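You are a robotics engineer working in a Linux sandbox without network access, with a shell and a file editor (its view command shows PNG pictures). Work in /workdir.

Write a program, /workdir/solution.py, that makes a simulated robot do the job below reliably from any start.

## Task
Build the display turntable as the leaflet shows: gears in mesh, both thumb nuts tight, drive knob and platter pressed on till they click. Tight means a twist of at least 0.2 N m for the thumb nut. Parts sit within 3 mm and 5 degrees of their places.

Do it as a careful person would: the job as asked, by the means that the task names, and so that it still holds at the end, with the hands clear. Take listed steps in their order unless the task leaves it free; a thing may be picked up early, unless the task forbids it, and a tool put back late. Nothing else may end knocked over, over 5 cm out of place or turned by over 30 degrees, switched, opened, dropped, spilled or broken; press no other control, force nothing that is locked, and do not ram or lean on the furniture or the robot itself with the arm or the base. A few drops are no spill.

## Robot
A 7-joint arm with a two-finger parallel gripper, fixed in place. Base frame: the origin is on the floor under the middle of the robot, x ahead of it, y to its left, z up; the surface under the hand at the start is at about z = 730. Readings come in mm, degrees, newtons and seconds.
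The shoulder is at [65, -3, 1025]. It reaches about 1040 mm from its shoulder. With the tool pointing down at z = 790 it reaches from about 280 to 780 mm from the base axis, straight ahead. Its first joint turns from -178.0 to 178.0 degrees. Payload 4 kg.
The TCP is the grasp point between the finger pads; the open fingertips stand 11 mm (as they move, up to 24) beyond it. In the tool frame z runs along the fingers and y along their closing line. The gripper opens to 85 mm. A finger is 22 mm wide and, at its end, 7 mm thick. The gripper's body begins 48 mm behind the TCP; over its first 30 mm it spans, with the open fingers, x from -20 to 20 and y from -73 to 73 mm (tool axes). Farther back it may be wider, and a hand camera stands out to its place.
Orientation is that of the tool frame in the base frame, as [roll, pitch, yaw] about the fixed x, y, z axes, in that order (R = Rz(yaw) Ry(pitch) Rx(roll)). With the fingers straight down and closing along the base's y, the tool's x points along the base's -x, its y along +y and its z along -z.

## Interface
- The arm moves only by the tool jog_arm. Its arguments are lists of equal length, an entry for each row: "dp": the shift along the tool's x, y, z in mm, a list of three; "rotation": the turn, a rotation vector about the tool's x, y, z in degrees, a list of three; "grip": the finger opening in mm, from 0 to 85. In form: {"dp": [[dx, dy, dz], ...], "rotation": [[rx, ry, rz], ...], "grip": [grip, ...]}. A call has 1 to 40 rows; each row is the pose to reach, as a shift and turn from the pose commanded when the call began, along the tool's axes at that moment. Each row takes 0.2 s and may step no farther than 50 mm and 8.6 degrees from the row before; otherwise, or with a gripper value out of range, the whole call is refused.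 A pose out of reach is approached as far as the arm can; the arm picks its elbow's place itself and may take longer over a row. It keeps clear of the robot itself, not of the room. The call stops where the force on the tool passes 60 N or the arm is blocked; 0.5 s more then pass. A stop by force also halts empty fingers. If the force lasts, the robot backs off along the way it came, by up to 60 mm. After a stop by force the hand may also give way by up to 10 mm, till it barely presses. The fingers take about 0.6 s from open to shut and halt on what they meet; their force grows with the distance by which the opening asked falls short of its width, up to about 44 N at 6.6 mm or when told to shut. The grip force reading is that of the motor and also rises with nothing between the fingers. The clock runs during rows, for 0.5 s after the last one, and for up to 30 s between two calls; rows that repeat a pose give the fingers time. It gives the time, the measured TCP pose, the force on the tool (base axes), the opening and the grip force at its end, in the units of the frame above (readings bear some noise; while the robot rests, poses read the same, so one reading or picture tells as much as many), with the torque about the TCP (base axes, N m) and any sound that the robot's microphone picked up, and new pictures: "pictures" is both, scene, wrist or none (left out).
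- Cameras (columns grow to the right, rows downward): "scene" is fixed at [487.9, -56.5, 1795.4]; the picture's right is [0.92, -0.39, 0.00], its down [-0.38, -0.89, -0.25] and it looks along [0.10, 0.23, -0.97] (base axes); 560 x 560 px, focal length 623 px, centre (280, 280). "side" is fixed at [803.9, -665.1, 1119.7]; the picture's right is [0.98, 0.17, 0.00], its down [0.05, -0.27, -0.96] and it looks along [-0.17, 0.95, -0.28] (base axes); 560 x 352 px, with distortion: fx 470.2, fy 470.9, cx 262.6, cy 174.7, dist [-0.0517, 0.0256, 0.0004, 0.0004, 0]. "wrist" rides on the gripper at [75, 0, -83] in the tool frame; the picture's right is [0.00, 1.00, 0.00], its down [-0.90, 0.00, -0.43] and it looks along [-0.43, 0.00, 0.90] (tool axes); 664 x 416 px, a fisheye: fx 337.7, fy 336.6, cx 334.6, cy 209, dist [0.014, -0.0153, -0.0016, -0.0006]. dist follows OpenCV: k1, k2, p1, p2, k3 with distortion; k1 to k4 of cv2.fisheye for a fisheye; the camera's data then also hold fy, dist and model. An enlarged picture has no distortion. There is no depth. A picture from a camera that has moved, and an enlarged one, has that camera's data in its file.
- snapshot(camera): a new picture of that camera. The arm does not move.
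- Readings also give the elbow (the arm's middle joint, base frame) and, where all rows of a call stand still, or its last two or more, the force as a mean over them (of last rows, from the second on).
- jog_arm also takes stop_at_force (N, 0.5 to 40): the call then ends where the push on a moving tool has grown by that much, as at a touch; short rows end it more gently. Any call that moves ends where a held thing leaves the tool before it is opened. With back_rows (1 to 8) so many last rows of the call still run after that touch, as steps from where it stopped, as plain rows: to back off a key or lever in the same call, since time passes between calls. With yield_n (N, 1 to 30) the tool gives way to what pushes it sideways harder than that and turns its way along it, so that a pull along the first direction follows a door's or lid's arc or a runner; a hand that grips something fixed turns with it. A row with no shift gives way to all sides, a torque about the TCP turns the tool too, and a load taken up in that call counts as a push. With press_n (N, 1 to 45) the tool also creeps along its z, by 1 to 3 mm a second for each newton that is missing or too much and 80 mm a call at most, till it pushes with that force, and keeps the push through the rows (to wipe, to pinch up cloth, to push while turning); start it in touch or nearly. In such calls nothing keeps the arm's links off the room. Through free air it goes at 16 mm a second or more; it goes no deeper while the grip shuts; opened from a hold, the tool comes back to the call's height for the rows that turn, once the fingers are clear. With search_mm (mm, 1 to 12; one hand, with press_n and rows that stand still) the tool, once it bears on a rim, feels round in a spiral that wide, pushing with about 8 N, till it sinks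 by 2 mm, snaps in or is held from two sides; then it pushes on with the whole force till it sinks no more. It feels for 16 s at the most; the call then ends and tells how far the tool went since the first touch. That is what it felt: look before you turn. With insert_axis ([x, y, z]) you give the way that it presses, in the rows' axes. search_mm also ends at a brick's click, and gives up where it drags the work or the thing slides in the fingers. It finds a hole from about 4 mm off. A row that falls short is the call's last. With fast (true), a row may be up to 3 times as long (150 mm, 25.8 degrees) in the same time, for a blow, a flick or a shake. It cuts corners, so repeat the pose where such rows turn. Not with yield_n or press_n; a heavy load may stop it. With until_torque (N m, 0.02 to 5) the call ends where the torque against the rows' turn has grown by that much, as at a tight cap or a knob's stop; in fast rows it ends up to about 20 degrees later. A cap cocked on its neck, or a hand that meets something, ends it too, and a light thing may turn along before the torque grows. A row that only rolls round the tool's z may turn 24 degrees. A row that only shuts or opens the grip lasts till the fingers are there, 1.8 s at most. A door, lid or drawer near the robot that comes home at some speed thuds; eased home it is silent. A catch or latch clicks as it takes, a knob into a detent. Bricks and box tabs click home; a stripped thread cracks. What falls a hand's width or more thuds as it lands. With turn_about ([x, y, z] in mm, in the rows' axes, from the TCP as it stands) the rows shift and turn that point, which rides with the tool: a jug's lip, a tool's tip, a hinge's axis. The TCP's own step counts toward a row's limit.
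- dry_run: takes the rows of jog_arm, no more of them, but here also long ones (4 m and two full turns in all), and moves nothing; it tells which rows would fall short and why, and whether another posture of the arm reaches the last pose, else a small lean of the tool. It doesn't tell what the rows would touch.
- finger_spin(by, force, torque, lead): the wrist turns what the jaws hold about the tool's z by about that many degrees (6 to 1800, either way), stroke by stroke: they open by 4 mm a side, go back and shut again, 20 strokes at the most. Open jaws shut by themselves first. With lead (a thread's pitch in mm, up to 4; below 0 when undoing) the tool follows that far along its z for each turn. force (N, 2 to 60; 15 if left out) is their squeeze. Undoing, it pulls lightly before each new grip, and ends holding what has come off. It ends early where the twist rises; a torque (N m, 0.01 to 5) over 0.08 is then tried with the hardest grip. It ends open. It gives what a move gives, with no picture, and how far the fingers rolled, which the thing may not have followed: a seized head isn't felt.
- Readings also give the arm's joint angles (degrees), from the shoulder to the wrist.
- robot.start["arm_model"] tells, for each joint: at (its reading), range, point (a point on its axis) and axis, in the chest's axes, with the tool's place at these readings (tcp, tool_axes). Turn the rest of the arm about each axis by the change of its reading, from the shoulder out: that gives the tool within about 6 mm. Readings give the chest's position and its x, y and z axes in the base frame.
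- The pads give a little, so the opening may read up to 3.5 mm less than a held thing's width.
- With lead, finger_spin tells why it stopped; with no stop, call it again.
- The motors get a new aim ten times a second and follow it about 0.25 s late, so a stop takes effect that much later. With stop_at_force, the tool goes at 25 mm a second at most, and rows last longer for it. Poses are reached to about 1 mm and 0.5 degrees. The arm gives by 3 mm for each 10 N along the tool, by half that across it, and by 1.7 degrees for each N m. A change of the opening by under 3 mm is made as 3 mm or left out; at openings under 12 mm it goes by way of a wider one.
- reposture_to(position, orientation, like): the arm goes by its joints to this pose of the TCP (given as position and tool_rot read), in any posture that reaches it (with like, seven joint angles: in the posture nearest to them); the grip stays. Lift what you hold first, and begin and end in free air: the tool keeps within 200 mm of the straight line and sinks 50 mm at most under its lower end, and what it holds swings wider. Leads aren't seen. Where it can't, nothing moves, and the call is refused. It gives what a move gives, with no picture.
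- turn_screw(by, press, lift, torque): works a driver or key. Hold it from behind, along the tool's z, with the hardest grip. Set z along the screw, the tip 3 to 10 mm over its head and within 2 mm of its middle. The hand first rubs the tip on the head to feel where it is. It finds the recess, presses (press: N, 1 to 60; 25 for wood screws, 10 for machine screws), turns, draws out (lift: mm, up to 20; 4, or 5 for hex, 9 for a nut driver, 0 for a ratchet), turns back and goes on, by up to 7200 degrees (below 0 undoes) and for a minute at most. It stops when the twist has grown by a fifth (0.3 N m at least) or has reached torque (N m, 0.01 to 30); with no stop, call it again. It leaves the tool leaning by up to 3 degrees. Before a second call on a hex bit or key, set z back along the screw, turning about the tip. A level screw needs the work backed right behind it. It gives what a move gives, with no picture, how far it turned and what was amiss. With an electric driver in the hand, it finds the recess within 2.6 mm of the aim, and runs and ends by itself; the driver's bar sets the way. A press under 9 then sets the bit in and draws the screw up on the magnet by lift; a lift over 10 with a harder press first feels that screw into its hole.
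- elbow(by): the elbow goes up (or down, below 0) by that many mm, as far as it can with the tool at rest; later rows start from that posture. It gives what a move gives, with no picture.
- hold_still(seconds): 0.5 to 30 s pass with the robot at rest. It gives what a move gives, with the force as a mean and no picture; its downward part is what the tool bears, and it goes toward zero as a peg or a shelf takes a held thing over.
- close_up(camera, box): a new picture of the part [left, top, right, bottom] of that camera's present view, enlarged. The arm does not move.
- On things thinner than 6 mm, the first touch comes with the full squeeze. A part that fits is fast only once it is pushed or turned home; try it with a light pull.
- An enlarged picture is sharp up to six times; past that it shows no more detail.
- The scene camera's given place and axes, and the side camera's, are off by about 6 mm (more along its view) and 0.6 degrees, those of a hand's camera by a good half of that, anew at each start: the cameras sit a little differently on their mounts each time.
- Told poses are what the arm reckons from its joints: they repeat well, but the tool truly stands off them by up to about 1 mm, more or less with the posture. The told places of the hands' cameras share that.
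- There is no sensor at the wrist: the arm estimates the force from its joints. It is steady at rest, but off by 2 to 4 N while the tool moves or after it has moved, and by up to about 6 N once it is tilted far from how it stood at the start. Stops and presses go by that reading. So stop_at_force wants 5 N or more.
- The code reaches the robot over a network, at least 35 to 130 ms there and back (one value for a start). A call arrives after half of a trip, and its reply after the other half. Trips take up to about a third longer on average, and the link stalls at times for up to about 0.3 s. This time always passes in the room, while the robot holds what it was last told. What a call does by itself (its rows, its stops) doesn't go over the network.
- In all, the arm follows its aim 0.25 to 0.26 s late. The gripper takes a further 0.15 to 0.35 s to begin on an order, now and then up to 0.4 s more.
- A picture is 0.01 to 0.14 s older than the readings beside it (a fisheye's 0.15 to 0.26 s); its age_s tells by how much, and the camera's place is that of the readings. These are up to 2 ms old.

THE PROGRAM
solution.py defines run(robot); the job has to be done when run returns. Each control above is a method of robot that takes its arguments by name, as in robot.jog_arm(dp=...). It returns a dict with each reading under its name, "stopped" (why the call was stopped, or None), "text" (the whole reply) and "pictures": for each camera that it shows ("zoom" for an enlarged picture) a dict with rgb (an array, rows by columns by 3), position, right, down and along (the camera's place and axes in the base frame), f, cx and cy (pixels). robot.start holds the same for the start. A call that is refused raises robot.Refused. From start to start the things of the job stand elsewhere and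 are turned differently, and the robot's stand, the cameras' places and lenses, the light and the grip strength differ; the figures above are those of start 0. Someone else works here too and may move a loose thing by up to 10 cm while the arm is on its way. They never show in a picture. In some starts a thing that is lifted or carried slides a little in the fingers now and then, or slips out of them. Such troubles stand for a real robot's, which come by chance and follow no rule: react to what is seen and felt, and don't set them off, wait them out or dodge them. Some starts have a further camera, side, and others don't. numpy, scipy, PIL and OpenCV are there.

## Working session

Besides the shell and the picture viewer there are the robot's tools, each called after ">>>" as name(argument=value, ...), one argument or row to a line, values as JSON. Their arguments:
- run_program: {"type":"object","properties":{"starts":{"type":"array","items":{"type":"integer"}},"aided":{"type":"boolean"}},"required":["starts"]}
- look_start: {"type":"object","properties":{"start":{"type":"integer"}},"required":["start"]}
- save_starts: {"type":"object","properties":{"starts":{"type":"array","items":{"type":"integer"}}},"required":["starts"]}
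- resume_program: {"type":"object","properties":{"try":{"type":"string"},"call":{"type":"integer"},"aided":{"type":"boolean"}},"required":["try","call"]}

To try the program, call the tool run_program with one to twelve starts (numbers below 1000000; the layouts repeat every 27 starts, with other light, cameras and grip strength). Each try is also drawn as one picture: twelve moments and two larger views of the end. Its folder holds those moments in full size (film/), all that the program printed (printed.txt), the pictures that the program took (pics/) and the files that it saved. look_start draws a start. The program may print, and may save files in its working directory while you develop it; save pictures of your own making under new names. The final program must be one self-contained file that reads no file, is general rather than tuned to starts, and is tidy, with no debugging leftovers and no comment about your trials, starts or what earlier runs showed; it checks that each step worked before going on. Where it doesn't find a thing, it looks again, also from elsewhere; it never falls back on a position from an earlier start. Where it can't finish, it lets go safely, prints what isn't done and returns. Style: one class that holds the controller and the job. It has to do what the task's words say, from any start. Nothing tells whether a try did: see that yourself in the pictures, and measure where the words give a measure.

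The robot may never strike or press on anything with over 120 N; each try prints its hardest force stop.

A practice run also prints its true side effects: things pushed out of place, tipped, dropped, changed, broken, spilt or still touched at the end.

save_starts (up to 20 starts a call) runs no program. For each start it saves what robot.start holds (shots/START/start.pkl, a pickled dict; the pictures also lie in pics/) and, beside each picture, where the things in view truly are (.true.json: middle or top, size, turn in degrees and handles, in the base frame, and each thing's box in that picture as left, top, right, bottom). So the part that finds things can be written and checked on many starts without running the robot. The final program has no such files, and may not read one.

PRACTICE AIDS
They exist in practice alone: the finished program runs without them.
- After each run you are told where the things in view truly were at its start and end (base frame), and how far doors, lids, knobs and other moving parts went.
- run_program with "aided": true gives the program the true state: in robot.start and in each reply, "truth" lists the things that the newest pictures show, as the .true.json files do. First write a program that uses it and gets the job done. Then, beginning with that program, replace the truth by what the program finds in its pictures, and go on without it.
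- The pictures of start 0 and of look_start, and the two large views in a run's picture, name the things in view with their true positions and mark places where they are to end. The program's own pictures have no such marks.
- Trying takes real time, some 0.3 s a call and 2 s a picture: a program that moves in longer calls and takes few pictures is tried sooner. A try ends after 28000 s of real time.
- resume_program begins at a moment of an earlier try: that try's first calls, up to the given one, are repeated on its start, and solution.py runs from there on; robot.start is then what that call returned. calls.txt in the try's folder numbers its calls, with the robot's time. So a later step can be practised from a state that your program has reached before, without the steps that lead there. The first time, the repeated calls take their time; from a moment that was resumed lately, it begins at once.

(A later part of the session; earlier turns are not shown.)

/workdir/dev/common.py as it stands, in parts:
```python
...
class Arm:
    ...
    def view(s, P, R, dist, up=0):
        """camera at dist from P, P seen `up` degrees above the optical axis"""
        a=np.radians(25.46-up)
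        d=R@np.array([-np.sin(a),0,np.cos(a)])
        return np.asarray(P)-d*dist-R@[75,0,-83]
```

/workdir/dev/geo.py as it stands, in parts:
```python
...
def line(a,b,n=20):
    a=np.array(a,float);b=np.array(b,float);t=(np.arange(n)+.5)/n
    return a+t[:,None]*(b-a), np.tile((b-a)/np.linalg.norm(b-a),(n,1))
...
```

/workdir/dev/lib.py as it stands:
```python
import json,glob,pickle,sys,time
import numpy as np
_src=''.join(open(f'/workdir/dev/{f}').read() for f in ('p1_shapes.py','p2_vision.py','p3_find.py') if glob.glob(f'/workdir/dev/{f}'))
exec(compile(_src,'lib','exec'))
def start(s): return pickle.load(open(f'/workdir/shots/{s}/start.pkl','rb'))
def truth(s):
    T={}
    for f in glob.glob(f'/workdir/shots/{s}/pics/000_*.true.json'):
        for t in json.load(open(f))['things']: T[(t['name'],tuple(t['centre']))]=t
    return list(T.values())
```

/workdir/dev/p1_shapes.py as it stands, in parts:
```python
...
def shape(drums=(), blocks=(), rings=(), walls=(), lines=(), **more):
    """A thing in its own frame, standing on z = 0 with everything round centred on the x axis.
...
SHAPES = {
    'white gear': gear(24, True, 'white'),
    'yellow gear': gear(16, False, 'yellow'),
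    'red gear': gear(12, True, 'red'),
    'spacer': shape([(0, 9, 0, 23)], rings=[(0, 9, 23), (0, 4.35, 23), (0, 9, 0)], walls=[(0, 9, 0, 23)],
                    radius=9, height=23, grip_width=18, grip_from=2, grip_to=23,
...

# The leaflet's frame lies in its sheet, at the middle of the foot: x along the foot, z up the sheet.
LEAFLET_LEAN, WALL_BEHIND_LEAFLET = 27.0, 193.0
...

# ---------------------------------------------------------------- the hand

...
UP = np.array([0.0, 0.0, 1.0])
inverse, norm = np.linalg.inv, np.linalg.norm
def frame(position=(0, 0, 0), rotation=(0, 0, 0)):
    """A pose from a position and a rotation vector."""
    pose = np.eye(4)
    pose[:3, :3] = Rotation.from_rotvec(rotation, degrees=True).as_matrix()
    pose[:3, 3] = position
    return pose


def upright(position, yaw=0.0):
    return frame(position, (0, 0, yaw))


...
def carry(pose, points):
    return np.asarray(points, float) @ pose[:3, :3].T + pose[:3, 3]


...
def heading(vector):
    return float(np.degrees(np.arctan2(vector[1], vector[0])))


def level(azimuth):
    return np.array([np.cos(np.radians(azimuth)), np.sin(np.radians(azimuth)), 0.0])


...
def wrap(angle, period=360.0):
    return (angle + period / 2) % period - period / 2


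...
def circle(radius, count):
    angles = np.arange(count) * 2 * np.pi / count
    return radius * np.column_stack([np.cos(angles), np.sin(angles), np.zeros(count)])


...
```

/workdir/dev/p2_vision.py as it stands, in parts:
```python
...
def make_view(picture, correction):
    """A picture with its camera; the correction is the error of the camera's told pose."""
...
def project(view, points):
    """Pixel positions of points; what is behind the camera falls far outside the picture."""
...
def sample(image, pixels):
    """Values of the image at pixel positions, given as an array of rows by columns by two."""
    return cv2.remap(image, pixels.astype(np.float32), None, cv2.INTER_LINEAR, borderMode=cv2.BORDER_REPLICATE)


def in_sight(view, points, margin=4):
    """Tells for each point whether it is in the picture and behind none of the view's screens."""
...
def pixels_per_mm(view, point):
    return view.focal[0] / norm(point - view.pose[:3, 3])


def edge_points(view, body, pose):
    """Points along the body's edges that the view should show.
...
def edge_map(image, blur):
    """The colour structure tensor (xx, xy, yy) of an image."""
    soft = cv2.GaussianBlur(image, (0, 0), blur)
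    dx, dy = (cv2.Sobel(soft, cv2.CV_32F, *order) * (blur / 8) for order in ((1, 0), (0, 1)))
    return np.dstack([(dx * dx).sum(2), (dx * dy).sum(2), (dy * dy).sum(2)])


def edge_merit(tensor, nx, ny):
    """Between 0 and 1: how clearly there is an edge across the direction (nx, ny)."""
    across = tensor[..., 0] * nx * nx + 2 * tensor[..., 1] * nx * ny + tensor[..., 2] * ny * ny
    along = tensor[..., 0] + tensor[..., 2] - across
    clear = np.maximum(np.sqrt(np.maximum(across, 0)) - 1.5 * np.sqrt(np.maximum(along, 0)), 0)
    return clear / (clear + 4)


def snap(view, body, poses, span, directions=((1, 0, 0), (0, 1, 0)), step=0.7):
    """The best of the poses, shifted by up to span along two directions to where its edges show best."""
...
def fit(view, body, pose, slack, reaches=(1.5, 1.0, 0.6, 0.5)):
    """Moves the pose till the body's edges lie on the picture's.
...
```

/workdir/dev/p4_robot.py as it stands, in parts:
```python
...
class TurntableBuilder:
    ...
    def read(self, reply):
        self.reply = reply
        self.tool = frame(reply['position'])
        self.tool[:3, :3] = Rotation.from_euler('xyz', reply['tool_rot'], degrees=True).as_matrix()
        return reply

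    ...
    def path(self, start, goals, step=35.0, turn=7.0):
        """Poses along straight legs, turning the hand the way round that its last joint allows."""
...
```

```bash
cd /workdir && cat >> /tmp/mat.py <<'E'
    t=np.arange(-750,750,2.0); u=np.arange(400,-400,-2.0)
    X,Y=np.meshgrid(t,u); G=carry(M,np.dstack([X,Y,0*X])); px=project(v,G); im=sample(v.rgb,px); im[~((px>1)&(px<558)).all(-1)]=0
    for x in range(-700,701,100): cv2.line(im,((x+750)//2,390),((x+750)//2,400),(255,0,255))
    globals().setdefault('IM',{})[s]=im
from PIL import Image
Image.fromarray(np.vstack([np.hstack([IM[a],IM[b]]) for a,b in ((6,11),(12,18),(8,9),(15,7))])).save('/tmp/r.png')
E
python3 /tmp/mat.py >/dev/null
```

```text
(no output)
```

View /tmp/r.png

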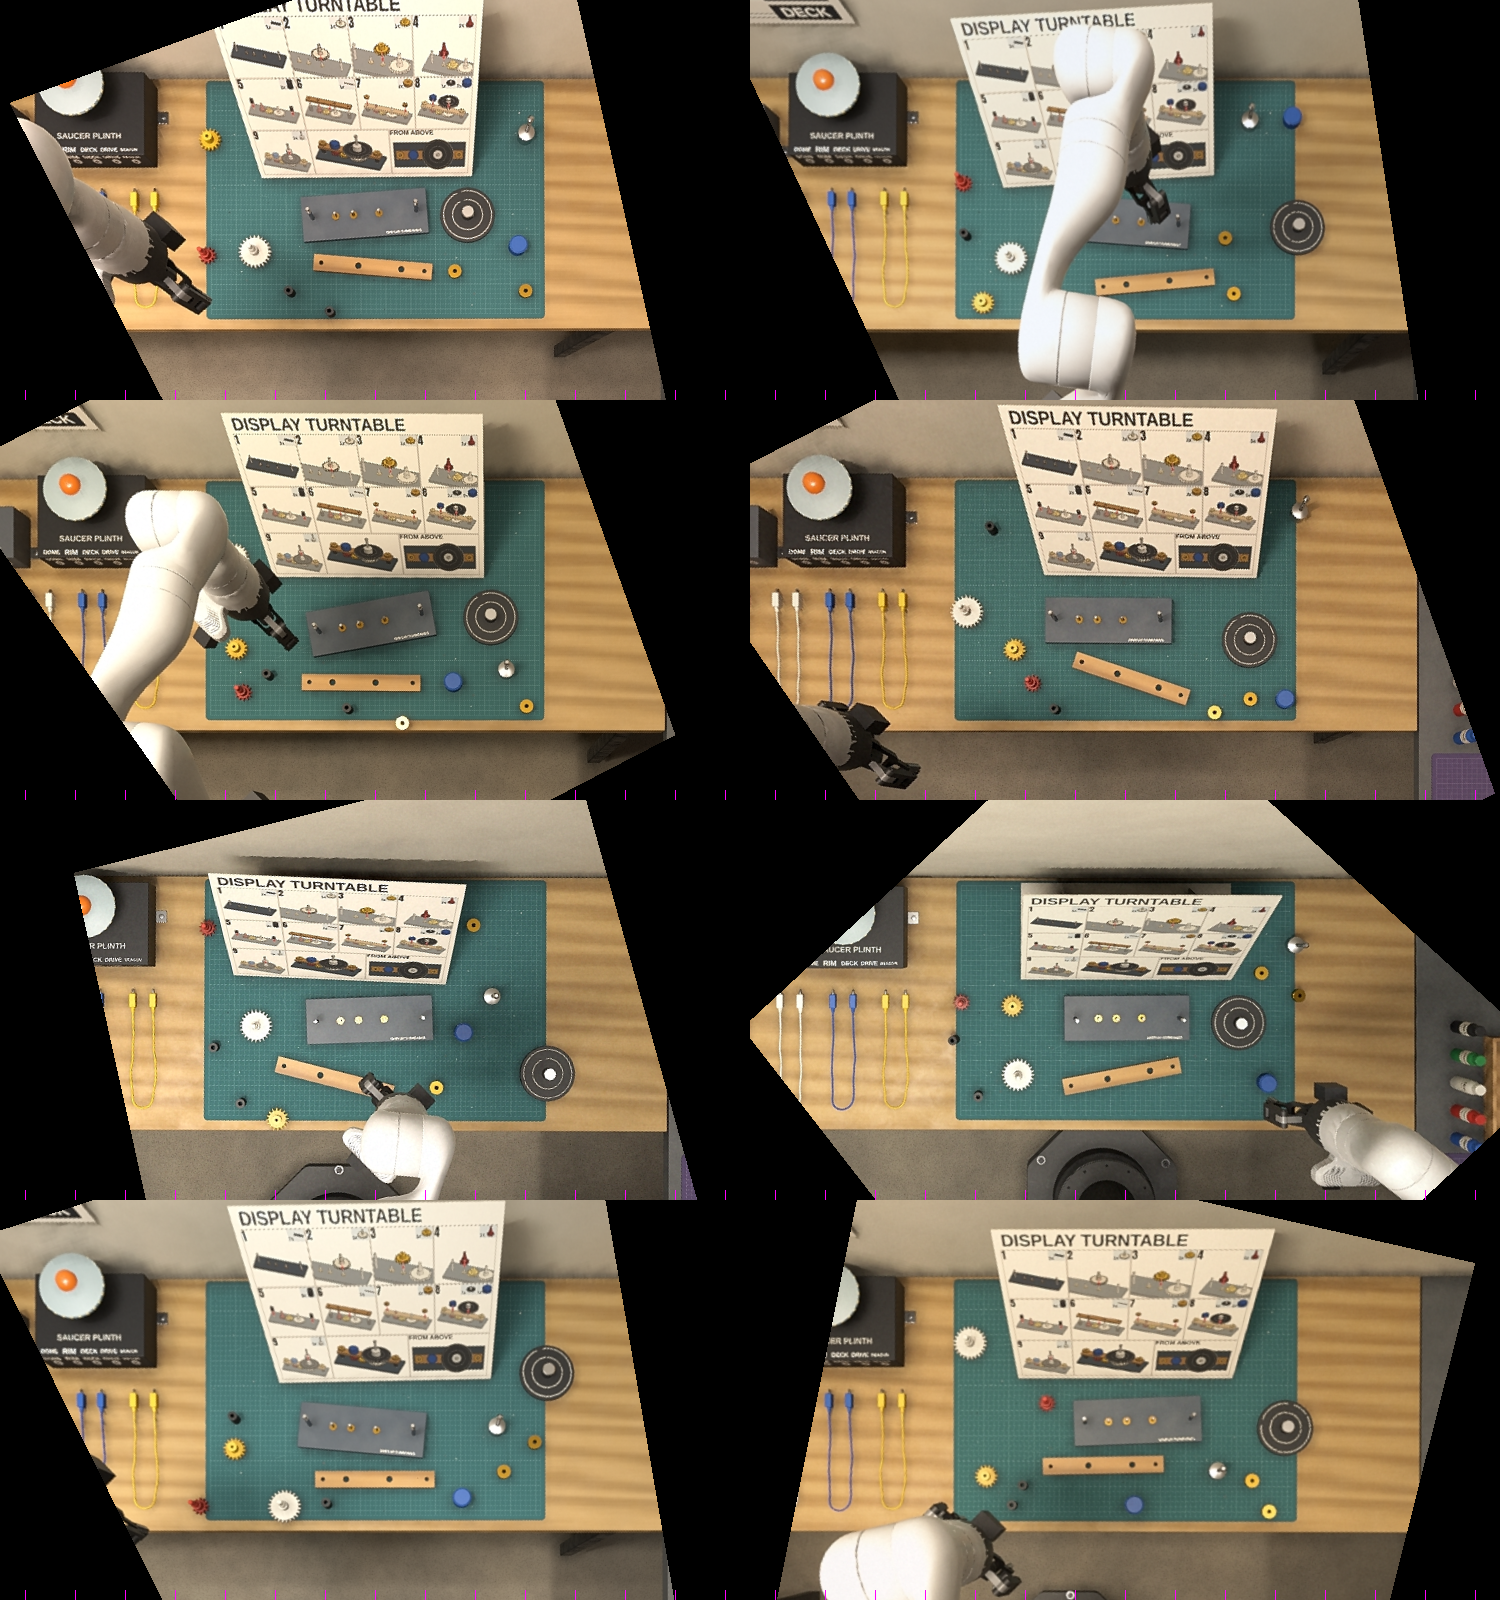

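```bash
cd /workdir && python3 - <<'E'
import re
p='dev/p1_shapes.py'; s=open(p).read()
a=s.index("# The leaflet's frame lies in its sheet"); b=s.index("# ---------------------------------------------------------------- the hand")
s=s[:a]+'''# The mat's frame is at its middle, with y towards the wall. ROOM is the wall and the exhibits beside the mat.
MAT_HALF = np.array([337.0, 237.0])
ROOM = shape(blocks=[((-2000, 243, -50), (2000, 500, 2000)), ((-1200, 55, -50), (-432, 243, 170))])

# The leaflet's frame is at the middle of its foot. Its solids, sheet and stand, lean back from there.
LEAFLET_LEAN = 27.0
LEAFLET_SOLIDS = shape(blocks=[((-210, 0.2, 0), (210, 3, 297)), ((-180, 3, -200), (180, 300, 297))])
LEAFLET_EDGES = shape(lines=[((-210, 0, 0), (210, 0, 0), 1)] + [((x, 0, 0), (x, 135, 265), 1) for x in (-210, 210)])

'''+s[b:]
open(p,'w').write(s)
E
cat > dev/p3_find.py <<'E'
def level_grid(pose, half, pitch):
    """Points spaced by pitch, as rows by columns, that reach half (x, y) each way in the pose's plane."""
    x, y = np.meshgrid(*(np.arange(-round(side / pitch), round(side / pitch) + 1) * pitch for side in half))
    return carry(pose, np.dstack([x, y, np.zeros_like(x)]))


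def colour_is(name, rgb):
    """Tells for each pixel whether it may be of that colour, whatever the light."""
    red, green, blue = np.moveaxis(np.asarray(rgb, float) + 5, -1, 0)
    if name == 'mat':
        return (green > 1.22 * red) & (green < 1.38 * blue) & (blue < 1.2 * green)
    return np.ones(red.shape, bool)


def find_mat(view, height):
    """The pose of the cutting mat, or None if too little of it shows."""
    points = level_grid(upright((400, 0, height)), (1000, 1200), 3.0)
    green = colour_is('mat', sample(view.smooth, project(view, points))) & in_sight(view, points)
    green = cv2.morphologyEx(green.astype(np.uint8), cv2.MORPH_OPEN, np.ones((5, 5), np.uint8))
    _, labels, stats, _ = cv2.connectedComponentsWithStats(green)
    patches = points[(green > 0) & (stats[labels, cv2.CC_STAT_AREA] > 600)]
    if not len(patches):
        return None
    middle, size, yaw = cv2.minAreaRect(patches[:, :2].astype(np.float32))
    if np.abs(np.sort(size)[::-1] - 2 * MAT_HALF).max() > 25:
        return None
    yaw += 90 * (size[0] < size[1])
    return upright((*middle, height), heading(middle) - 90 + wrap(yaw - heading(middle) + 90, 180))


def find_leaflet(view, guess, span):
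    """The leaflet's fit within span of the guess."""
    poses = [guess @ upright((0, 0, 0), yaw) for yaw in np.linspace(-1, 1, 9) * span / 12]
    pose = snap(view, LEAFLET_EDGES, poses, span, guess[:3, :2].T, step=span / 30)
    return fit(view, LEAFLET_EDGES, pose, (5, 5, 0, 0, 0, 1), (5, 4, 3))


def spot(view, body, ground, half, pitch=1.0):
    """The places within half (x, y) of the ground pose where the body's level edges show best.

    Gives pairs of merit and pose, the best first.
    """
    marks = [(spoke * radius + (x, 0, z), heading(spoke)) for x, radius, z in body.rings if z > 0
             for spoke in circle(1, 16 if radius < 8 else 32)]
    marks += [(point, heading(np.subtract(end, start)) + 90) for start, end, _ in body.lines
              for point in np.linspace(start, end, int(norm(np.subtract(end, start)) / 6))]
    rim = int(body.radius / pitch) + 2
    points = level_grid(ground, np.add(half, rim * pitch), pitch)
    blur = 0.5 * pitch * pixels_per_mm(view, ground[:3, 3])
    image = cv2.GaussianBlur(view.rgb.astype(np.float32), (0, 0), max(blur, 0.5))
    merits = {}
    for z in {point[2] for point, _ in marks}:
        tensor = edge_map(sample(image, project(view, points + UP * z)), 1.0)
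        merits[z] = [edge_merit(tensor, *level(22.5 * k)[:2].astype(np.float32)) for k in range(8)]
    points = points[rim:-rim, rim:-rim]
    rows, columns = points.shape[:2]
    best, best_yaw = np.zeros((2, rows, columns), np.float32)
    for yaw in np.arange(0, 360, pitch) if body.lines else (0,):
        total, turn = np.zeros_like(best), upright((0, 0, 0), yaw)
        for point, across in marks:
            x, y = np.rint(carry(turn, point)[:2] / pitch).astype(int) + rim
            total += merits[point[2]][round((across + yaw) / 22.5) % 8][y:y + rows, x:x + columns]
        best_yaw[total > best] = yaw
        best = np.maximum(best, total)
    peaks = (best == cv2.dilate(best, np.ones((15, 15), np.uint8))) & (best > 0.08 * len(marks))
    peaks[peaks] = in_sight(view, points[peaks] + UP * max(merits))
    return [(best[peaks][i] / len(marks), upright(points[peaks][i], heading(ground[:3, 0]) + best_yaw[peaks][i]))
            for i in np.argsort(-best[peaks])]

E
cat > /tmp/t.py <<'E'
__import__('sys').path.insert(0,'/workdir/dev')
from lib import *
for s in range(20):
    t0=time.time()
    st=start(s); v=make_view(st['pictures']['scene'],np.eye(4)); T=truth(s)
    M=find_mat(v,732)
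    L=find_leaflet(v,M@frame((0,40,0)),80)
    out=f'{s} leaf {carry(inverse(M),L.pose[:3,3])[:2].round()} {wrap(heading(L.pose[:3,0])-heading(M[:3,0])):.1f} sup {L.support:.2f}'
    for t in T:
        if t['name']=='leaflet':
            P=upright((*t['centre'][:2],732),t['yaw'])@frame((0,-96.5,0)); out+=f" true {carry(inverse(M),P[:3,3])[:2].round()} {wrap(t['yaw']-heading(M[:3,0])):.0f}"
    v.screens=[(LEAFLET_SOLIDS,L.pose@frame(rotation=(-27,0,0)))]
    for kind,name in (('base','turntable base'),('bridge bar','bridge bar')):
        c=spot(v,SHAPES[kind],M,MAT_HALF,2.5)
        b=[t for t in T if t['name']==name][0]
        out+=f"\n    {kind} merits {[round(float(m),2) for m,_ in c[:4]]} err {(c[0][1][:2,3]-b['centre'][:2]).round()} yaw {wrap(heading(c[0][1][:3,0])-b['yaw']):.0f}"
    print(out, f'{time.time()-t0:.1f}s')
E
python3 /tmp/t.py
```

```text
0 leaf [ 1. 45.] 0.1 sup 0.81
    base merits [0.6, 0.4, 0.38, 0.38] err [-9. -2.] yaw 0
    bridge bar merits [0.85, 0.63, 0.6, 0.54] err [-11.  -3.] yaw 0 1.3s
1 leaf [-2. 44.] 0.1 sup 0.84
    base merits [0.57, 0.39, 0.39, 0.37] err [8. 2.] yaw 1
    bridge bar merits [0.82, 0.62, 0.56, 0.54] err [8. 1.] yaw 0 1.2s
2 leaf [-0. 46.] 0.0 sup 0.85 true [-2. 35.] -0
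    base merits [0.58, 0.36, 0.35, 0.35] err [7. 3.] yaw -0
    bridge bar merits [0.82, 0.6, 0.58, 0.52] err [8. 1.] yaw 0 1.2s
3 leaf [-17.  44.] 0.7 sup 0.83
    base merits [0.56, 0.4, 0.39, 0.38] err [13. -1.] yaw -2
    bridge bar merits [0.85, 0.62, 0.58, 0.53] err [12. -0.] yaw 0 1.1s
4 leaf [35. 49.] -0.2 sup 0.54 true [35. 48.] -1
    base merits [0.7, 0.46, 0.44, 0.43] err [-5.  2.] yaw 0
    bridge bar merits [0.79, 0.6, 0.56, 0.5] err [-5.  4.] yaw 1 1.2s
5 leaf [-4. 45.] -0.3 sup 0.85
    base merits [0.53, 0.37, 0.34, 0.34] err [ -9. -11.] yaw -0
    bridge bar merits [0.86, 0.63, 0.56, 0.52] err [ -7. -11.] yaw 1 1.2s
6 leaf [-17.  47.] 0.5 sup 0.80
    base merits [0.57, 0.39, 0.37, 0.35] err [-13.   2.] yaw 1
    bridge bar merits [0.84, 0.63, 0.57, 0.57] err [-12.   2.] yaw 0 1.2s
7 leaf [-4. 44.] -0.1 sup 0.83
    base merits [0.64, 0.43, 0.41, 0.39] err [ 6. -2.] yaw 1
    bridge bar merits [0.8, 0.62, 0.54, 0.51] err [ 5. -3.] yaw 2 1.3s
8 leaf [-69.  41.] -2.5 sup 0.83 true [-61.  55.] -2
    base merits [0.7, 0.48, 0.46, 0.43] err [-15.  -4.] yaw 0
    bridge bar merits [0.65, 0.52, 0.51, 0.51] err [-18.  -6.] yaw -1 1.3s
9 leaf [ 2. 45.] 1.3 sup 0.62 true [14. 57.] 0
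    base merits [0.7, 0.46, 0.45, 0.4] err [-13.  12.] yaw -1
    bridge bar merits [0.78, 0.6, 0.56, 0.52] err [-12.  12.] yaw -1 1.4s
10 leaf [-53.   4.] 0.1 sup 0.62 true [-52.   9.] -1
    base merits [0.67, 0.44, 0.41, 0.4] err [-6. -4.] yaw 0
    bridge bar merits [0.81, 0.61, 0.56, 0.53] err [-4. -5.] yaw -1 1.4s
11 leaf [-33.  37.] 3.5 sup 0.81 true [-36.  46.] 3
    base merits [0.37, 0.35, 0.34, 0.34] err [ -69. -153.] yaw 7
    bridge bar merits [0.82, 0.64, 0.56, 0.55] err [-4. -8.] yaw 0 1.4s
12 leaf [ 8. 46.] -0.3 sup 0.88 true [ 2. 47.] -0
    base merits [0.54, 0.42, 0.38, 0.35] err [ 2. -7.] yaw 0
    bridge bar merits [0.83, 0.61, 0.57, 0.53] err [ 2. -9.] yaw 1 1.4s
13 leaf [13. 44.] -0.2 sup 0.94
    base merits [0.59, 0.39, 0.36, 0.36] err [3. 9.] yaw 0
    bridge bar merits [0.87, 0.63, 0.62, 0.53] err [4. 9.] yaw 0 1.4s
14 leaf [-3. 28.] 0.9 sup 0.72 true [ 2. 23.] 1
    base merits [0.72, 0.46, 0.46, 0.39] err [0. 6.] yaw 0
    bridge bar merits [0.86, 0.63, 0.58, 0.52] err [1. 6.] yaw 0 1.4s
15 leaf [20. 39.] 1.1 sup 0.88
    base merits [0.6, 0.4, 0.39, 0.38] err [-2. -5.] yaw 0
    bridge bar merits [0.86, 0.64, 0.59, 0.56] err [-2. -4.] yaw 0 1.4s
16 leaf [14. 49.] 0.9 sup 0.76
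    base merits [0.54, 0.37, 0.34, 0.34] err [-4.  7.] yaw -1
    bridge bar merits [0.8, 0.6, 0.55, 0.49] err [-3.  9.] yaw 0 1.3s
17 leaf [-17.  44.] -2.3 sup 0.56 true [-21.  45.] -2
    base merits [0.54, 0.42, 0.39, 0.38] err [ 1. -4.] yaw 0
    bridge bar merits [0.82, 0.62, 0.56, 0.53] err [ 1. -2.] yaw -0 1.2s
18 leaf [51. 48.] -0.8 sup 0.92
    base merits [0.61, 0.38, 0.36, 0.34] err [-3.  1.] yaw 0
    bridge bar merits [0.85, 0.61, 0.56, 0.56] err [-2. -1.] yaw 2 1.2s
19 leaf [14. 40.] 0.1 sup 0.85
    base merits [0.53, 0.42, 0.37, 0.37] err [10.  1.] yaw 1
    bridge bar merits [0.81, 0.61, 0.53, 0.51] err [11.  1.] yaw -0 1.2s
```

```bash
cd /workdir && python3 - <<'E'
import pickle,numpy as np
for s in (0,1,4,11):
    st=pickle.load(open(f'shots/{s}/start.pkl','rb')); m=st['arm_model']
    if s==0:
        for k,v in m.items(): print(k,v)
        P=np.array(m['point']); print(np.linalg.norm(P[3]-P[1]),np.linalg.norm(P[5]-P[3]),np.linalg.norm(P[5]-m['tcp']))
    print(s,st['position'],st['tool_rot'],st['joint angles'])
E
ls runs/009_start0/pics; cat runs/009_start0/pics/$(ls runs/009_start0/pics | grep zoom.json | head -1)
```

```text
at [60.94, 20.09, 0.63, 90.73, -0.25, 69.1, 119.74]
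range [[-175.0, 175.0], [-126.0, 126.0], [-175.0, 175.0], [2.0, 145.0], [-175.0, 175.0], [-117.0, 117.0], [-175.0, 175.0]]
point [[60.0, 0.0, -128.4], [64.7, -2.6, 0.0], [105.4, 57.5, 197.6], [134.9, 123.8, 395.1], [226.0, 296.1, 321.1], [275.0, 382.2, 283.4], [274.9, 382.5, 116.0]]
axis [[0.0, 0.0, 1.0], [-0.8741, 0.4857, 0.0], [-0.1668, -0.3002, -0.9392], [-0.8691, 0.4947, -0.0038], [-0.4636, -0.8117, 0.3553], [-0.8683, 0.4961, 0.0004], [-0.0004, -0.0015, 1.0]]
slides [False, False, False, False, False, False, False]
tcp [274.9, 382.7, -26.1]
tool_axes [[-1.0, 0.0, -0.0004], [0.0, 1.0, 0.0015], [0.0004, 0.0015, -1.0]]
420.72438721804565 314.44468511965664 309.50042003202515
0 [274.9, 382.6, 998.7] [179.9, 0.0, -180.0] [60.9, 20.1, 0.6, 90.7, -0.3, 69.1, 119.7]
1 [88.7, 450.7, 1052.4] [-180.0, 0.1, -179.9] [84.7, 19.9, -2.4, 80.9, 0.9, 79.2, 93.0]
4 [370.2, 272.9, 1029.6] [179.9, 0.0, -179.9] [32.6, 16.0, -11.2, 91.1, 3.2, 73.1, 135.7]
11 [475.6, 263.3, 1034.2] [-180.0, 0.0, -180.0] [18.9, 27.6, -22.2, 74.6, 10.2, 79.7, 139.4]
146_wrist.json
146_wrist.png
147_scene.json
147_scene.png
152_zoom.json
152_zoom.png
162_zoom.json
162_zoom.png
169_zoom.json
169_zoom.png
170_zoom.json
170_zoom.png
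185_zoom.json
185_zoom.png
190_zoom.json
190_zoom.png
196_zoom.json
196_zoom.png
203_zoom.json
203_zoom.png
204_zoom.json
204_zoom.png
217_zoom.json
217_zoom.png
222_zoom.json
222_zoom.png
228_zoom.json
228_zoom.png
234_zoom.json
234_zoom.png
240_zoom.json
240_zoom.png
241_zoom.json
241_zoom.png
255_zoom.json
255_zoom.png
260_zoom.json
260_zoom.png
266_zoom.json
266_zoom.png
267_zoom.json
267_zoom.png
273_wrist.json
273_wrist.png
274_zoom.json
274_zoom.png
{"position": [729.5, 143.0, 885.6], "right": [-0.9961, 0.0879, 0.0047], "down": [0.0812, 0.8971, 0.4344], "along": [0.034, 0.4332, -0.9007], "f": 1061.6, "cx": 330.4, "cy": 363.6, "age_s": 0.208}
```

```bash
cd /workdir && cat >> dev/lib.py <<'E'
from PIL import Image
def load(path, corr=np.eye(4)):
    j=json.load(open(path.replace('.png','.json'))); j['rgb']=np.array(Image.open(path).convert('RGB'))
    return make_view(j,corr)
def overlay(v, items, zoom=1):
    im=cv2.resize(v.rgb,None,fx=zoom,fy=zoom,interpolation=cv2.INTER_CUBIC).copy()
    for body,pose in items:
        e=edge_points(v,body,pose)
        for p in e.pixel: cv2.circle(im,tuple(int(round(c*16)) for c in (p+0.5)*zoom-0.5),16,(255,0,255),-1,cv2.LINE_AA,4)
    return im
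def sheet(ims,out,cols=3,size=500):
    ims=[cv2.resize(i,(size,int(size*i.shape[0]/i.shape[1])),interpolation=cv2.INTER_AREA) for i in ims]
    h=max(i.shape[0] for i in ims); M=np.zeros((h*((len(ims)+cols-1)//cols),size*cols,3),np.uint8)
    for k,i in enumerate(ims): M[k//cols*h:k//cols*h+i.shape[0],k%cols*size:(k%cols+1)*size]=i
    Image.fromarray(M).save(out)
E
cat > /tmp/t.py <<'E'
__import__('sys').path.insert(0,'/workdir/dev')
from lib import *
C=frame((1.45,2.91,-12.08),(0.03,0.02,-0.30))
ims=[]
for f,kind,p in (('runs/009_start0/pics/162_zoom.png','thumb nut',(640.5,88,732.16)),('runs/009_start0/pics/169_zoom.png','thumb nut',(529.6,274.2,815.5)),
  ('runs/009_start0/pics/260_zoom.png','model mount',(721.5,92,732.16)),('runs/009_start0/pics/266_zoom.png','model mount',(594.8,237.8,825.8))):
    v=load(f,C); b=SHAPES[kind]
    r=fit(v,b,snap(v,b,[upright(p)],3),(2,2,0,0,0,0)); print(r.pose[:3,3],r.support)
    im=overlay(v,[(b,r.pose)],2); c=(project(v,r.pose[:3,3]+UP*b.height/2)*2).astype(int); h=int((b.radius+b.height/3+3)*pixels_per_mm(v,r.pose[:3,3])*2)
    ims.append(im[max(c[1]-h,0):c[1]+h,max(c[0]-h,0):c[0]+h])
sheet(ims,'/tmp/o.png',2,700)
E
python3 /tmp/t.py
```

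```text
[640.59645997  87.54926845 732.16      ] 0.7931034482758621
[530.13921502 274.92840636 815.5       ] 0.5431034482758621
[721.09271953  92.26502542 732.16      ] 0.7411764705882353
[594.56733635 237.07414974 825.8       ] 0.6460674157303371
```

View /tmp/o.png

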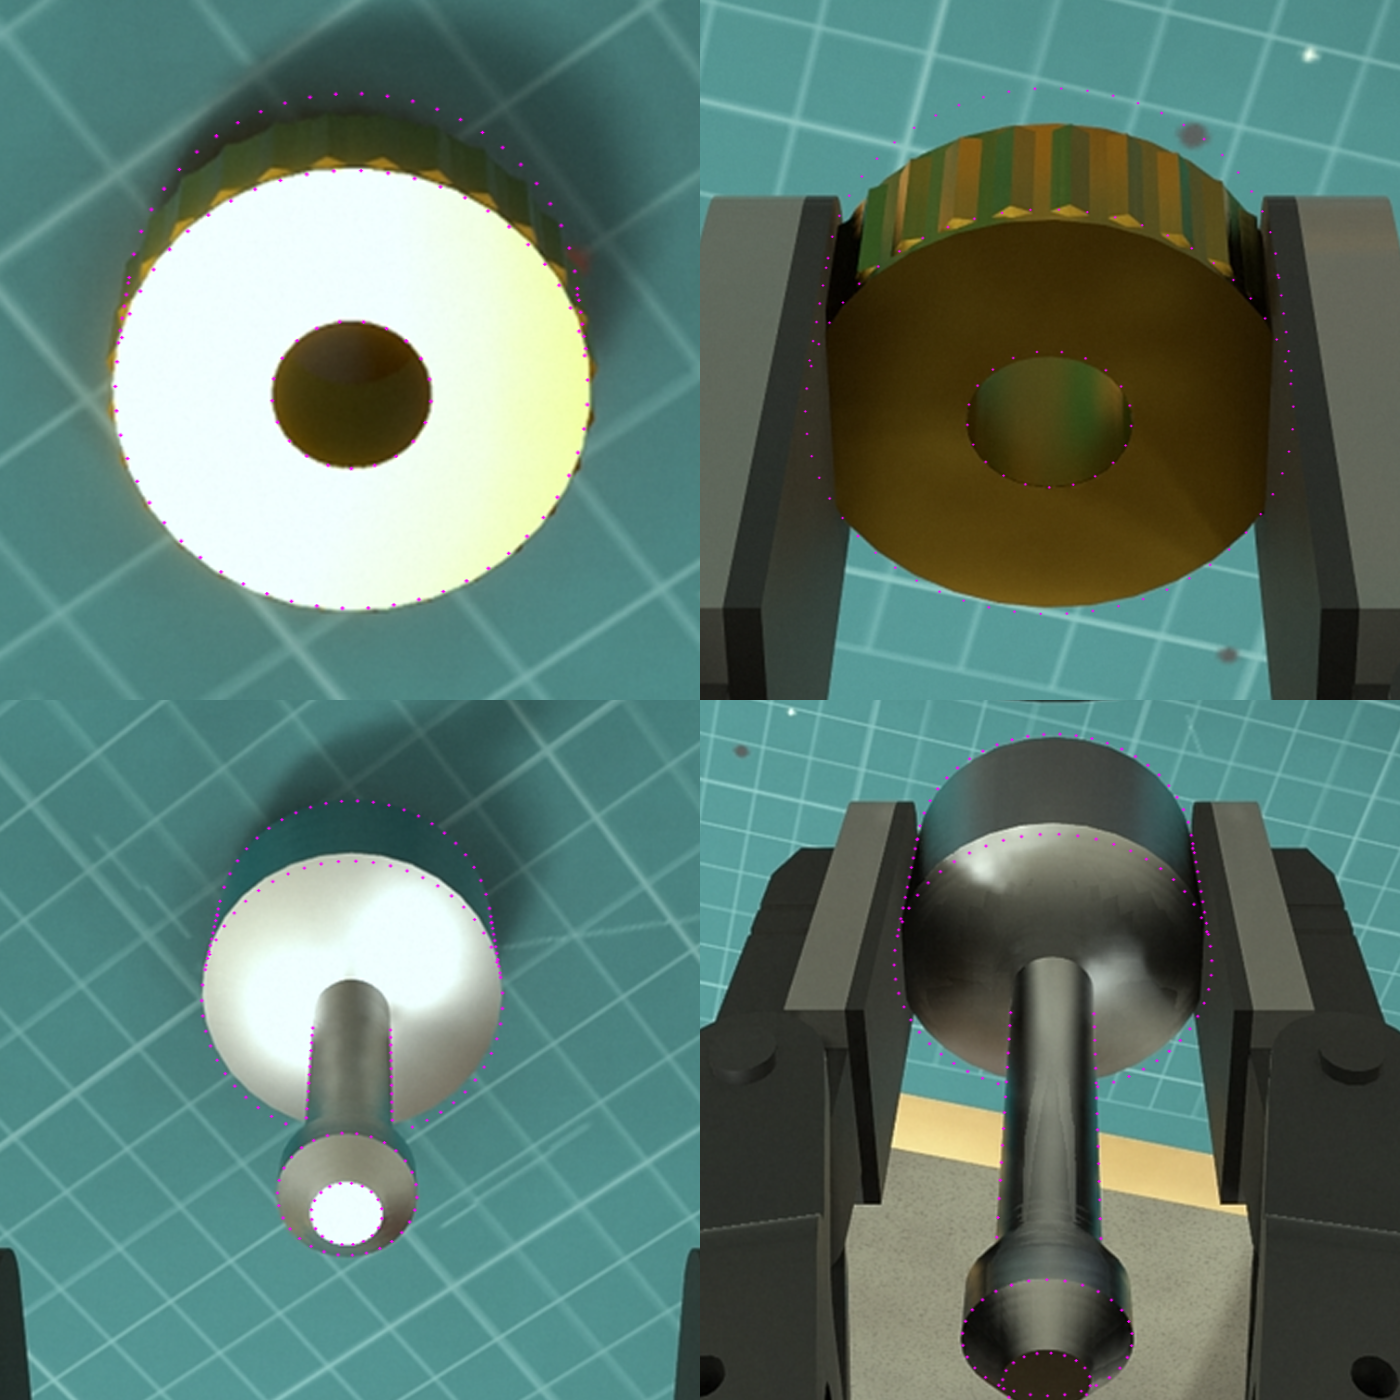

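```bash
cd /workdir && cat > /tmp/t.py <<'E'
__import__('sys').path.insert(0,'/workdir/dev')
from lib import *
import copy
C=frame((1.45,2.91,-12.08),(0.03,0.02,-0.30))
V=[load(f'runs/009_start0/pics/{n}_zoom.png',C) for n in (162,169,260,266)]
for rt in (12.9,13.0):
  for z0 in (2,2.5,3,3.5,4,4.5,5):
    b=copy.copy(SHAPES['thumb nut']); b.rings=[(0,rt,13),(0,4.35,13),(0,13.1,z0)]; b.walls=[]; b.drums=[(0,13,z0,13)]
    o=''
    for v,p in zip(V[:2],((640.5,88,732.16),(529.6,274.2,815.0))):
        r=fit(v,b,snap(v,b,[upright(p)],3),(2,2,1,3,3,0)); o+=f'  {r.pose[:3,3].round(2)} tip {np.degrees(r.pose[:2,2]).round(1)} {r.support:.2f}'
    print(rt,z0,o)
for z1 in (18,18.5,19,19.5,20):
  for zh in (62.7,63):
    b=copy.copy(SHAPES['model mount']); b.rings=[(0,16,z1),(0,16,0),(0,6,zh),(0,3,66)]; b.walls=[(0,16,0,z1),(0,4,26,56)]; b.drums=[(0,16,0,z1),(0,4,z1,58),(0,6,58,zh)]
    o=''
    for v,p in zip(V[2:],((721.5,92,732.16),(594.8,237.8,825.8))):
        r=fit(v,b,snap(v,b,[upright(p)],3),(2,2,1,3,3,0)); o+=f'  {r.pose[:3,3].round(2)} tip {np.degrees(r.pose[:2,2]).round(1)} {r.support:.2f}'
    print(z1,zh,o)
E
python3 /tmp/t.py; python3 - <<'E'
from PIL import Image
a=Image.open('/workdir/runs/002_start0/pics/011_zoom.png').crop((180,150,480,340)).resize((1200,760),Image.LANCZOS); a.save('/tmp/o.png')
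E
```

```text
12.9 2   [640.18  87.44 732.2 ] tip [1.9 0.5] 0.90  [529.66 274.06 813.86] tip [-0.8 -1.2] 0.68
12.9 2.5   [640.22  87.48 732.25] tip [1.8 0.3] 0.91  [529.5  273.78 813.55] tip [-0.7 -0.9] 0.75
12.9 3   [640.37  87.52 732.46] tip [1.5 0.2] 0.95  [529.58 273.96 813.73] tip [-0.8 -1.2] 0.84
12.9 3.5   [640.52  87.52 732.65] tip [1.2 0.2] 0.95  [529.83 274.36 814.22] tip [-1.1 -1.7] 0.84
12.9 4   [640.71  87.6  732.9 ] tip [ 0.9 -0. ] 0.98  [530.2  275.04 815.07] tip [-1.3 -2.2] 0.77
12.9 4.5   [640.98  87.61 733.28] tip [0.4 0. ] 0.96  [530.59 275.54 815.8 ] tip [-1.7 -2. ] 0.78
12.9 5   [641.15  87.66 733.51] tip [ 0.  -0.2] 0.95  [530.85 275.97 816.36] tip [-1.8 -2.2] 0.75
13.0 2   [640.12  87.42 731.59] tip [1.1 0.4] 0.89  [529.75 274.21 813.85] tip [-1.1 -1.9] 0.66
13.0 2.5   [640.2   87.44 731.71] tip [0.9 0.3] 0.90  [529.51 273.8  813.4 ] tip [-0.9 -1.4] 0.73
13.0 3   [640.31  87.52 731.85] tip [0.7 0. ] 0.94  [529.58 273.97 813.58] tip [-1.  -1.7] 0.80
13.0 3.5   [640.39  87.51 731.96] tip [0.5 0.1] 0.97  [529.82 274.39 814.09] tip [-1.2 -2.1] 0.81
13.0 4   [640.57  87.58 732.19] tip [ 0.2 -0.1] 0.98  [530.22 275.06 814.93] tip [-1.6 -2.7] 0.78
13.0 4.5   [640.85  87.59 732.58] tip [-0.3 -0.1] 0.96  [530.61 275.58 815.69] tip [-2.  -2.5] 0.79
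13.0 5   [641.02  87.61 732.81] tip [-0.6 -0.1] 0.93  [530.85 275.98 816.19] tip [-2.1 -2.7] 0.75
18 62.7   [721.1   92.27 732.99] tip [0.3 0.1] 0.89  [594.09 236.34 826.71] tip [0.9 1.5] 0.79
18 63   [721.04  92.27 732.91] tip [0.4 0.1] 0.89  [594.02 236.23 826.61] tip [1.1 1.7] 0.79
18.5 62.7   [721.27  92.29 732.7 ] tip [0. 0.] 0.96  [594.33 236.72 826.54] tip [0.6 1. ] 0.89
18.5 63   [721.22  92.29 732.65] tip [0.1 0. ] 0.96  [594.25 236.6  826.48] tip [0.8 1.2] 0.87
19 62.7   [721.35  92.31 732.36] tip [-0.2 -0. ] 0.95  [594.39 236.82 826.28] tip [0.5 0.8] 0.88
19 63   [721.3   92.3  732.31] tip [-0.1  0. ] 0.95  [594.38 236.81 826.3 ] tip [0.6 0.9] 0.89
19.5 62.7   [721.47  92.32 732.01] tip [-0.5 -0. ] 0.93  [594.26 236.63 825.55] tip [0.2 0.3] 0.78
19.5 63   [721.42  92.31 731.98] tip [-0.3 -0. ] 0.95  [594.29 236.68 825.69] tip [0.3 0.5] 0.83
20 62.7   [721.69  92.35 731.76] tip [-0.8 -0.1] 0.85  [594.12 236.4  824.77] tip [-0.1 -0.2] 0.81
20 63   [721.64  92.34 731.75] tip [-0.6 -0.1] 0.87  [594.14 236.43 824.9 ] tip [0.1 0. ] 0.80
```

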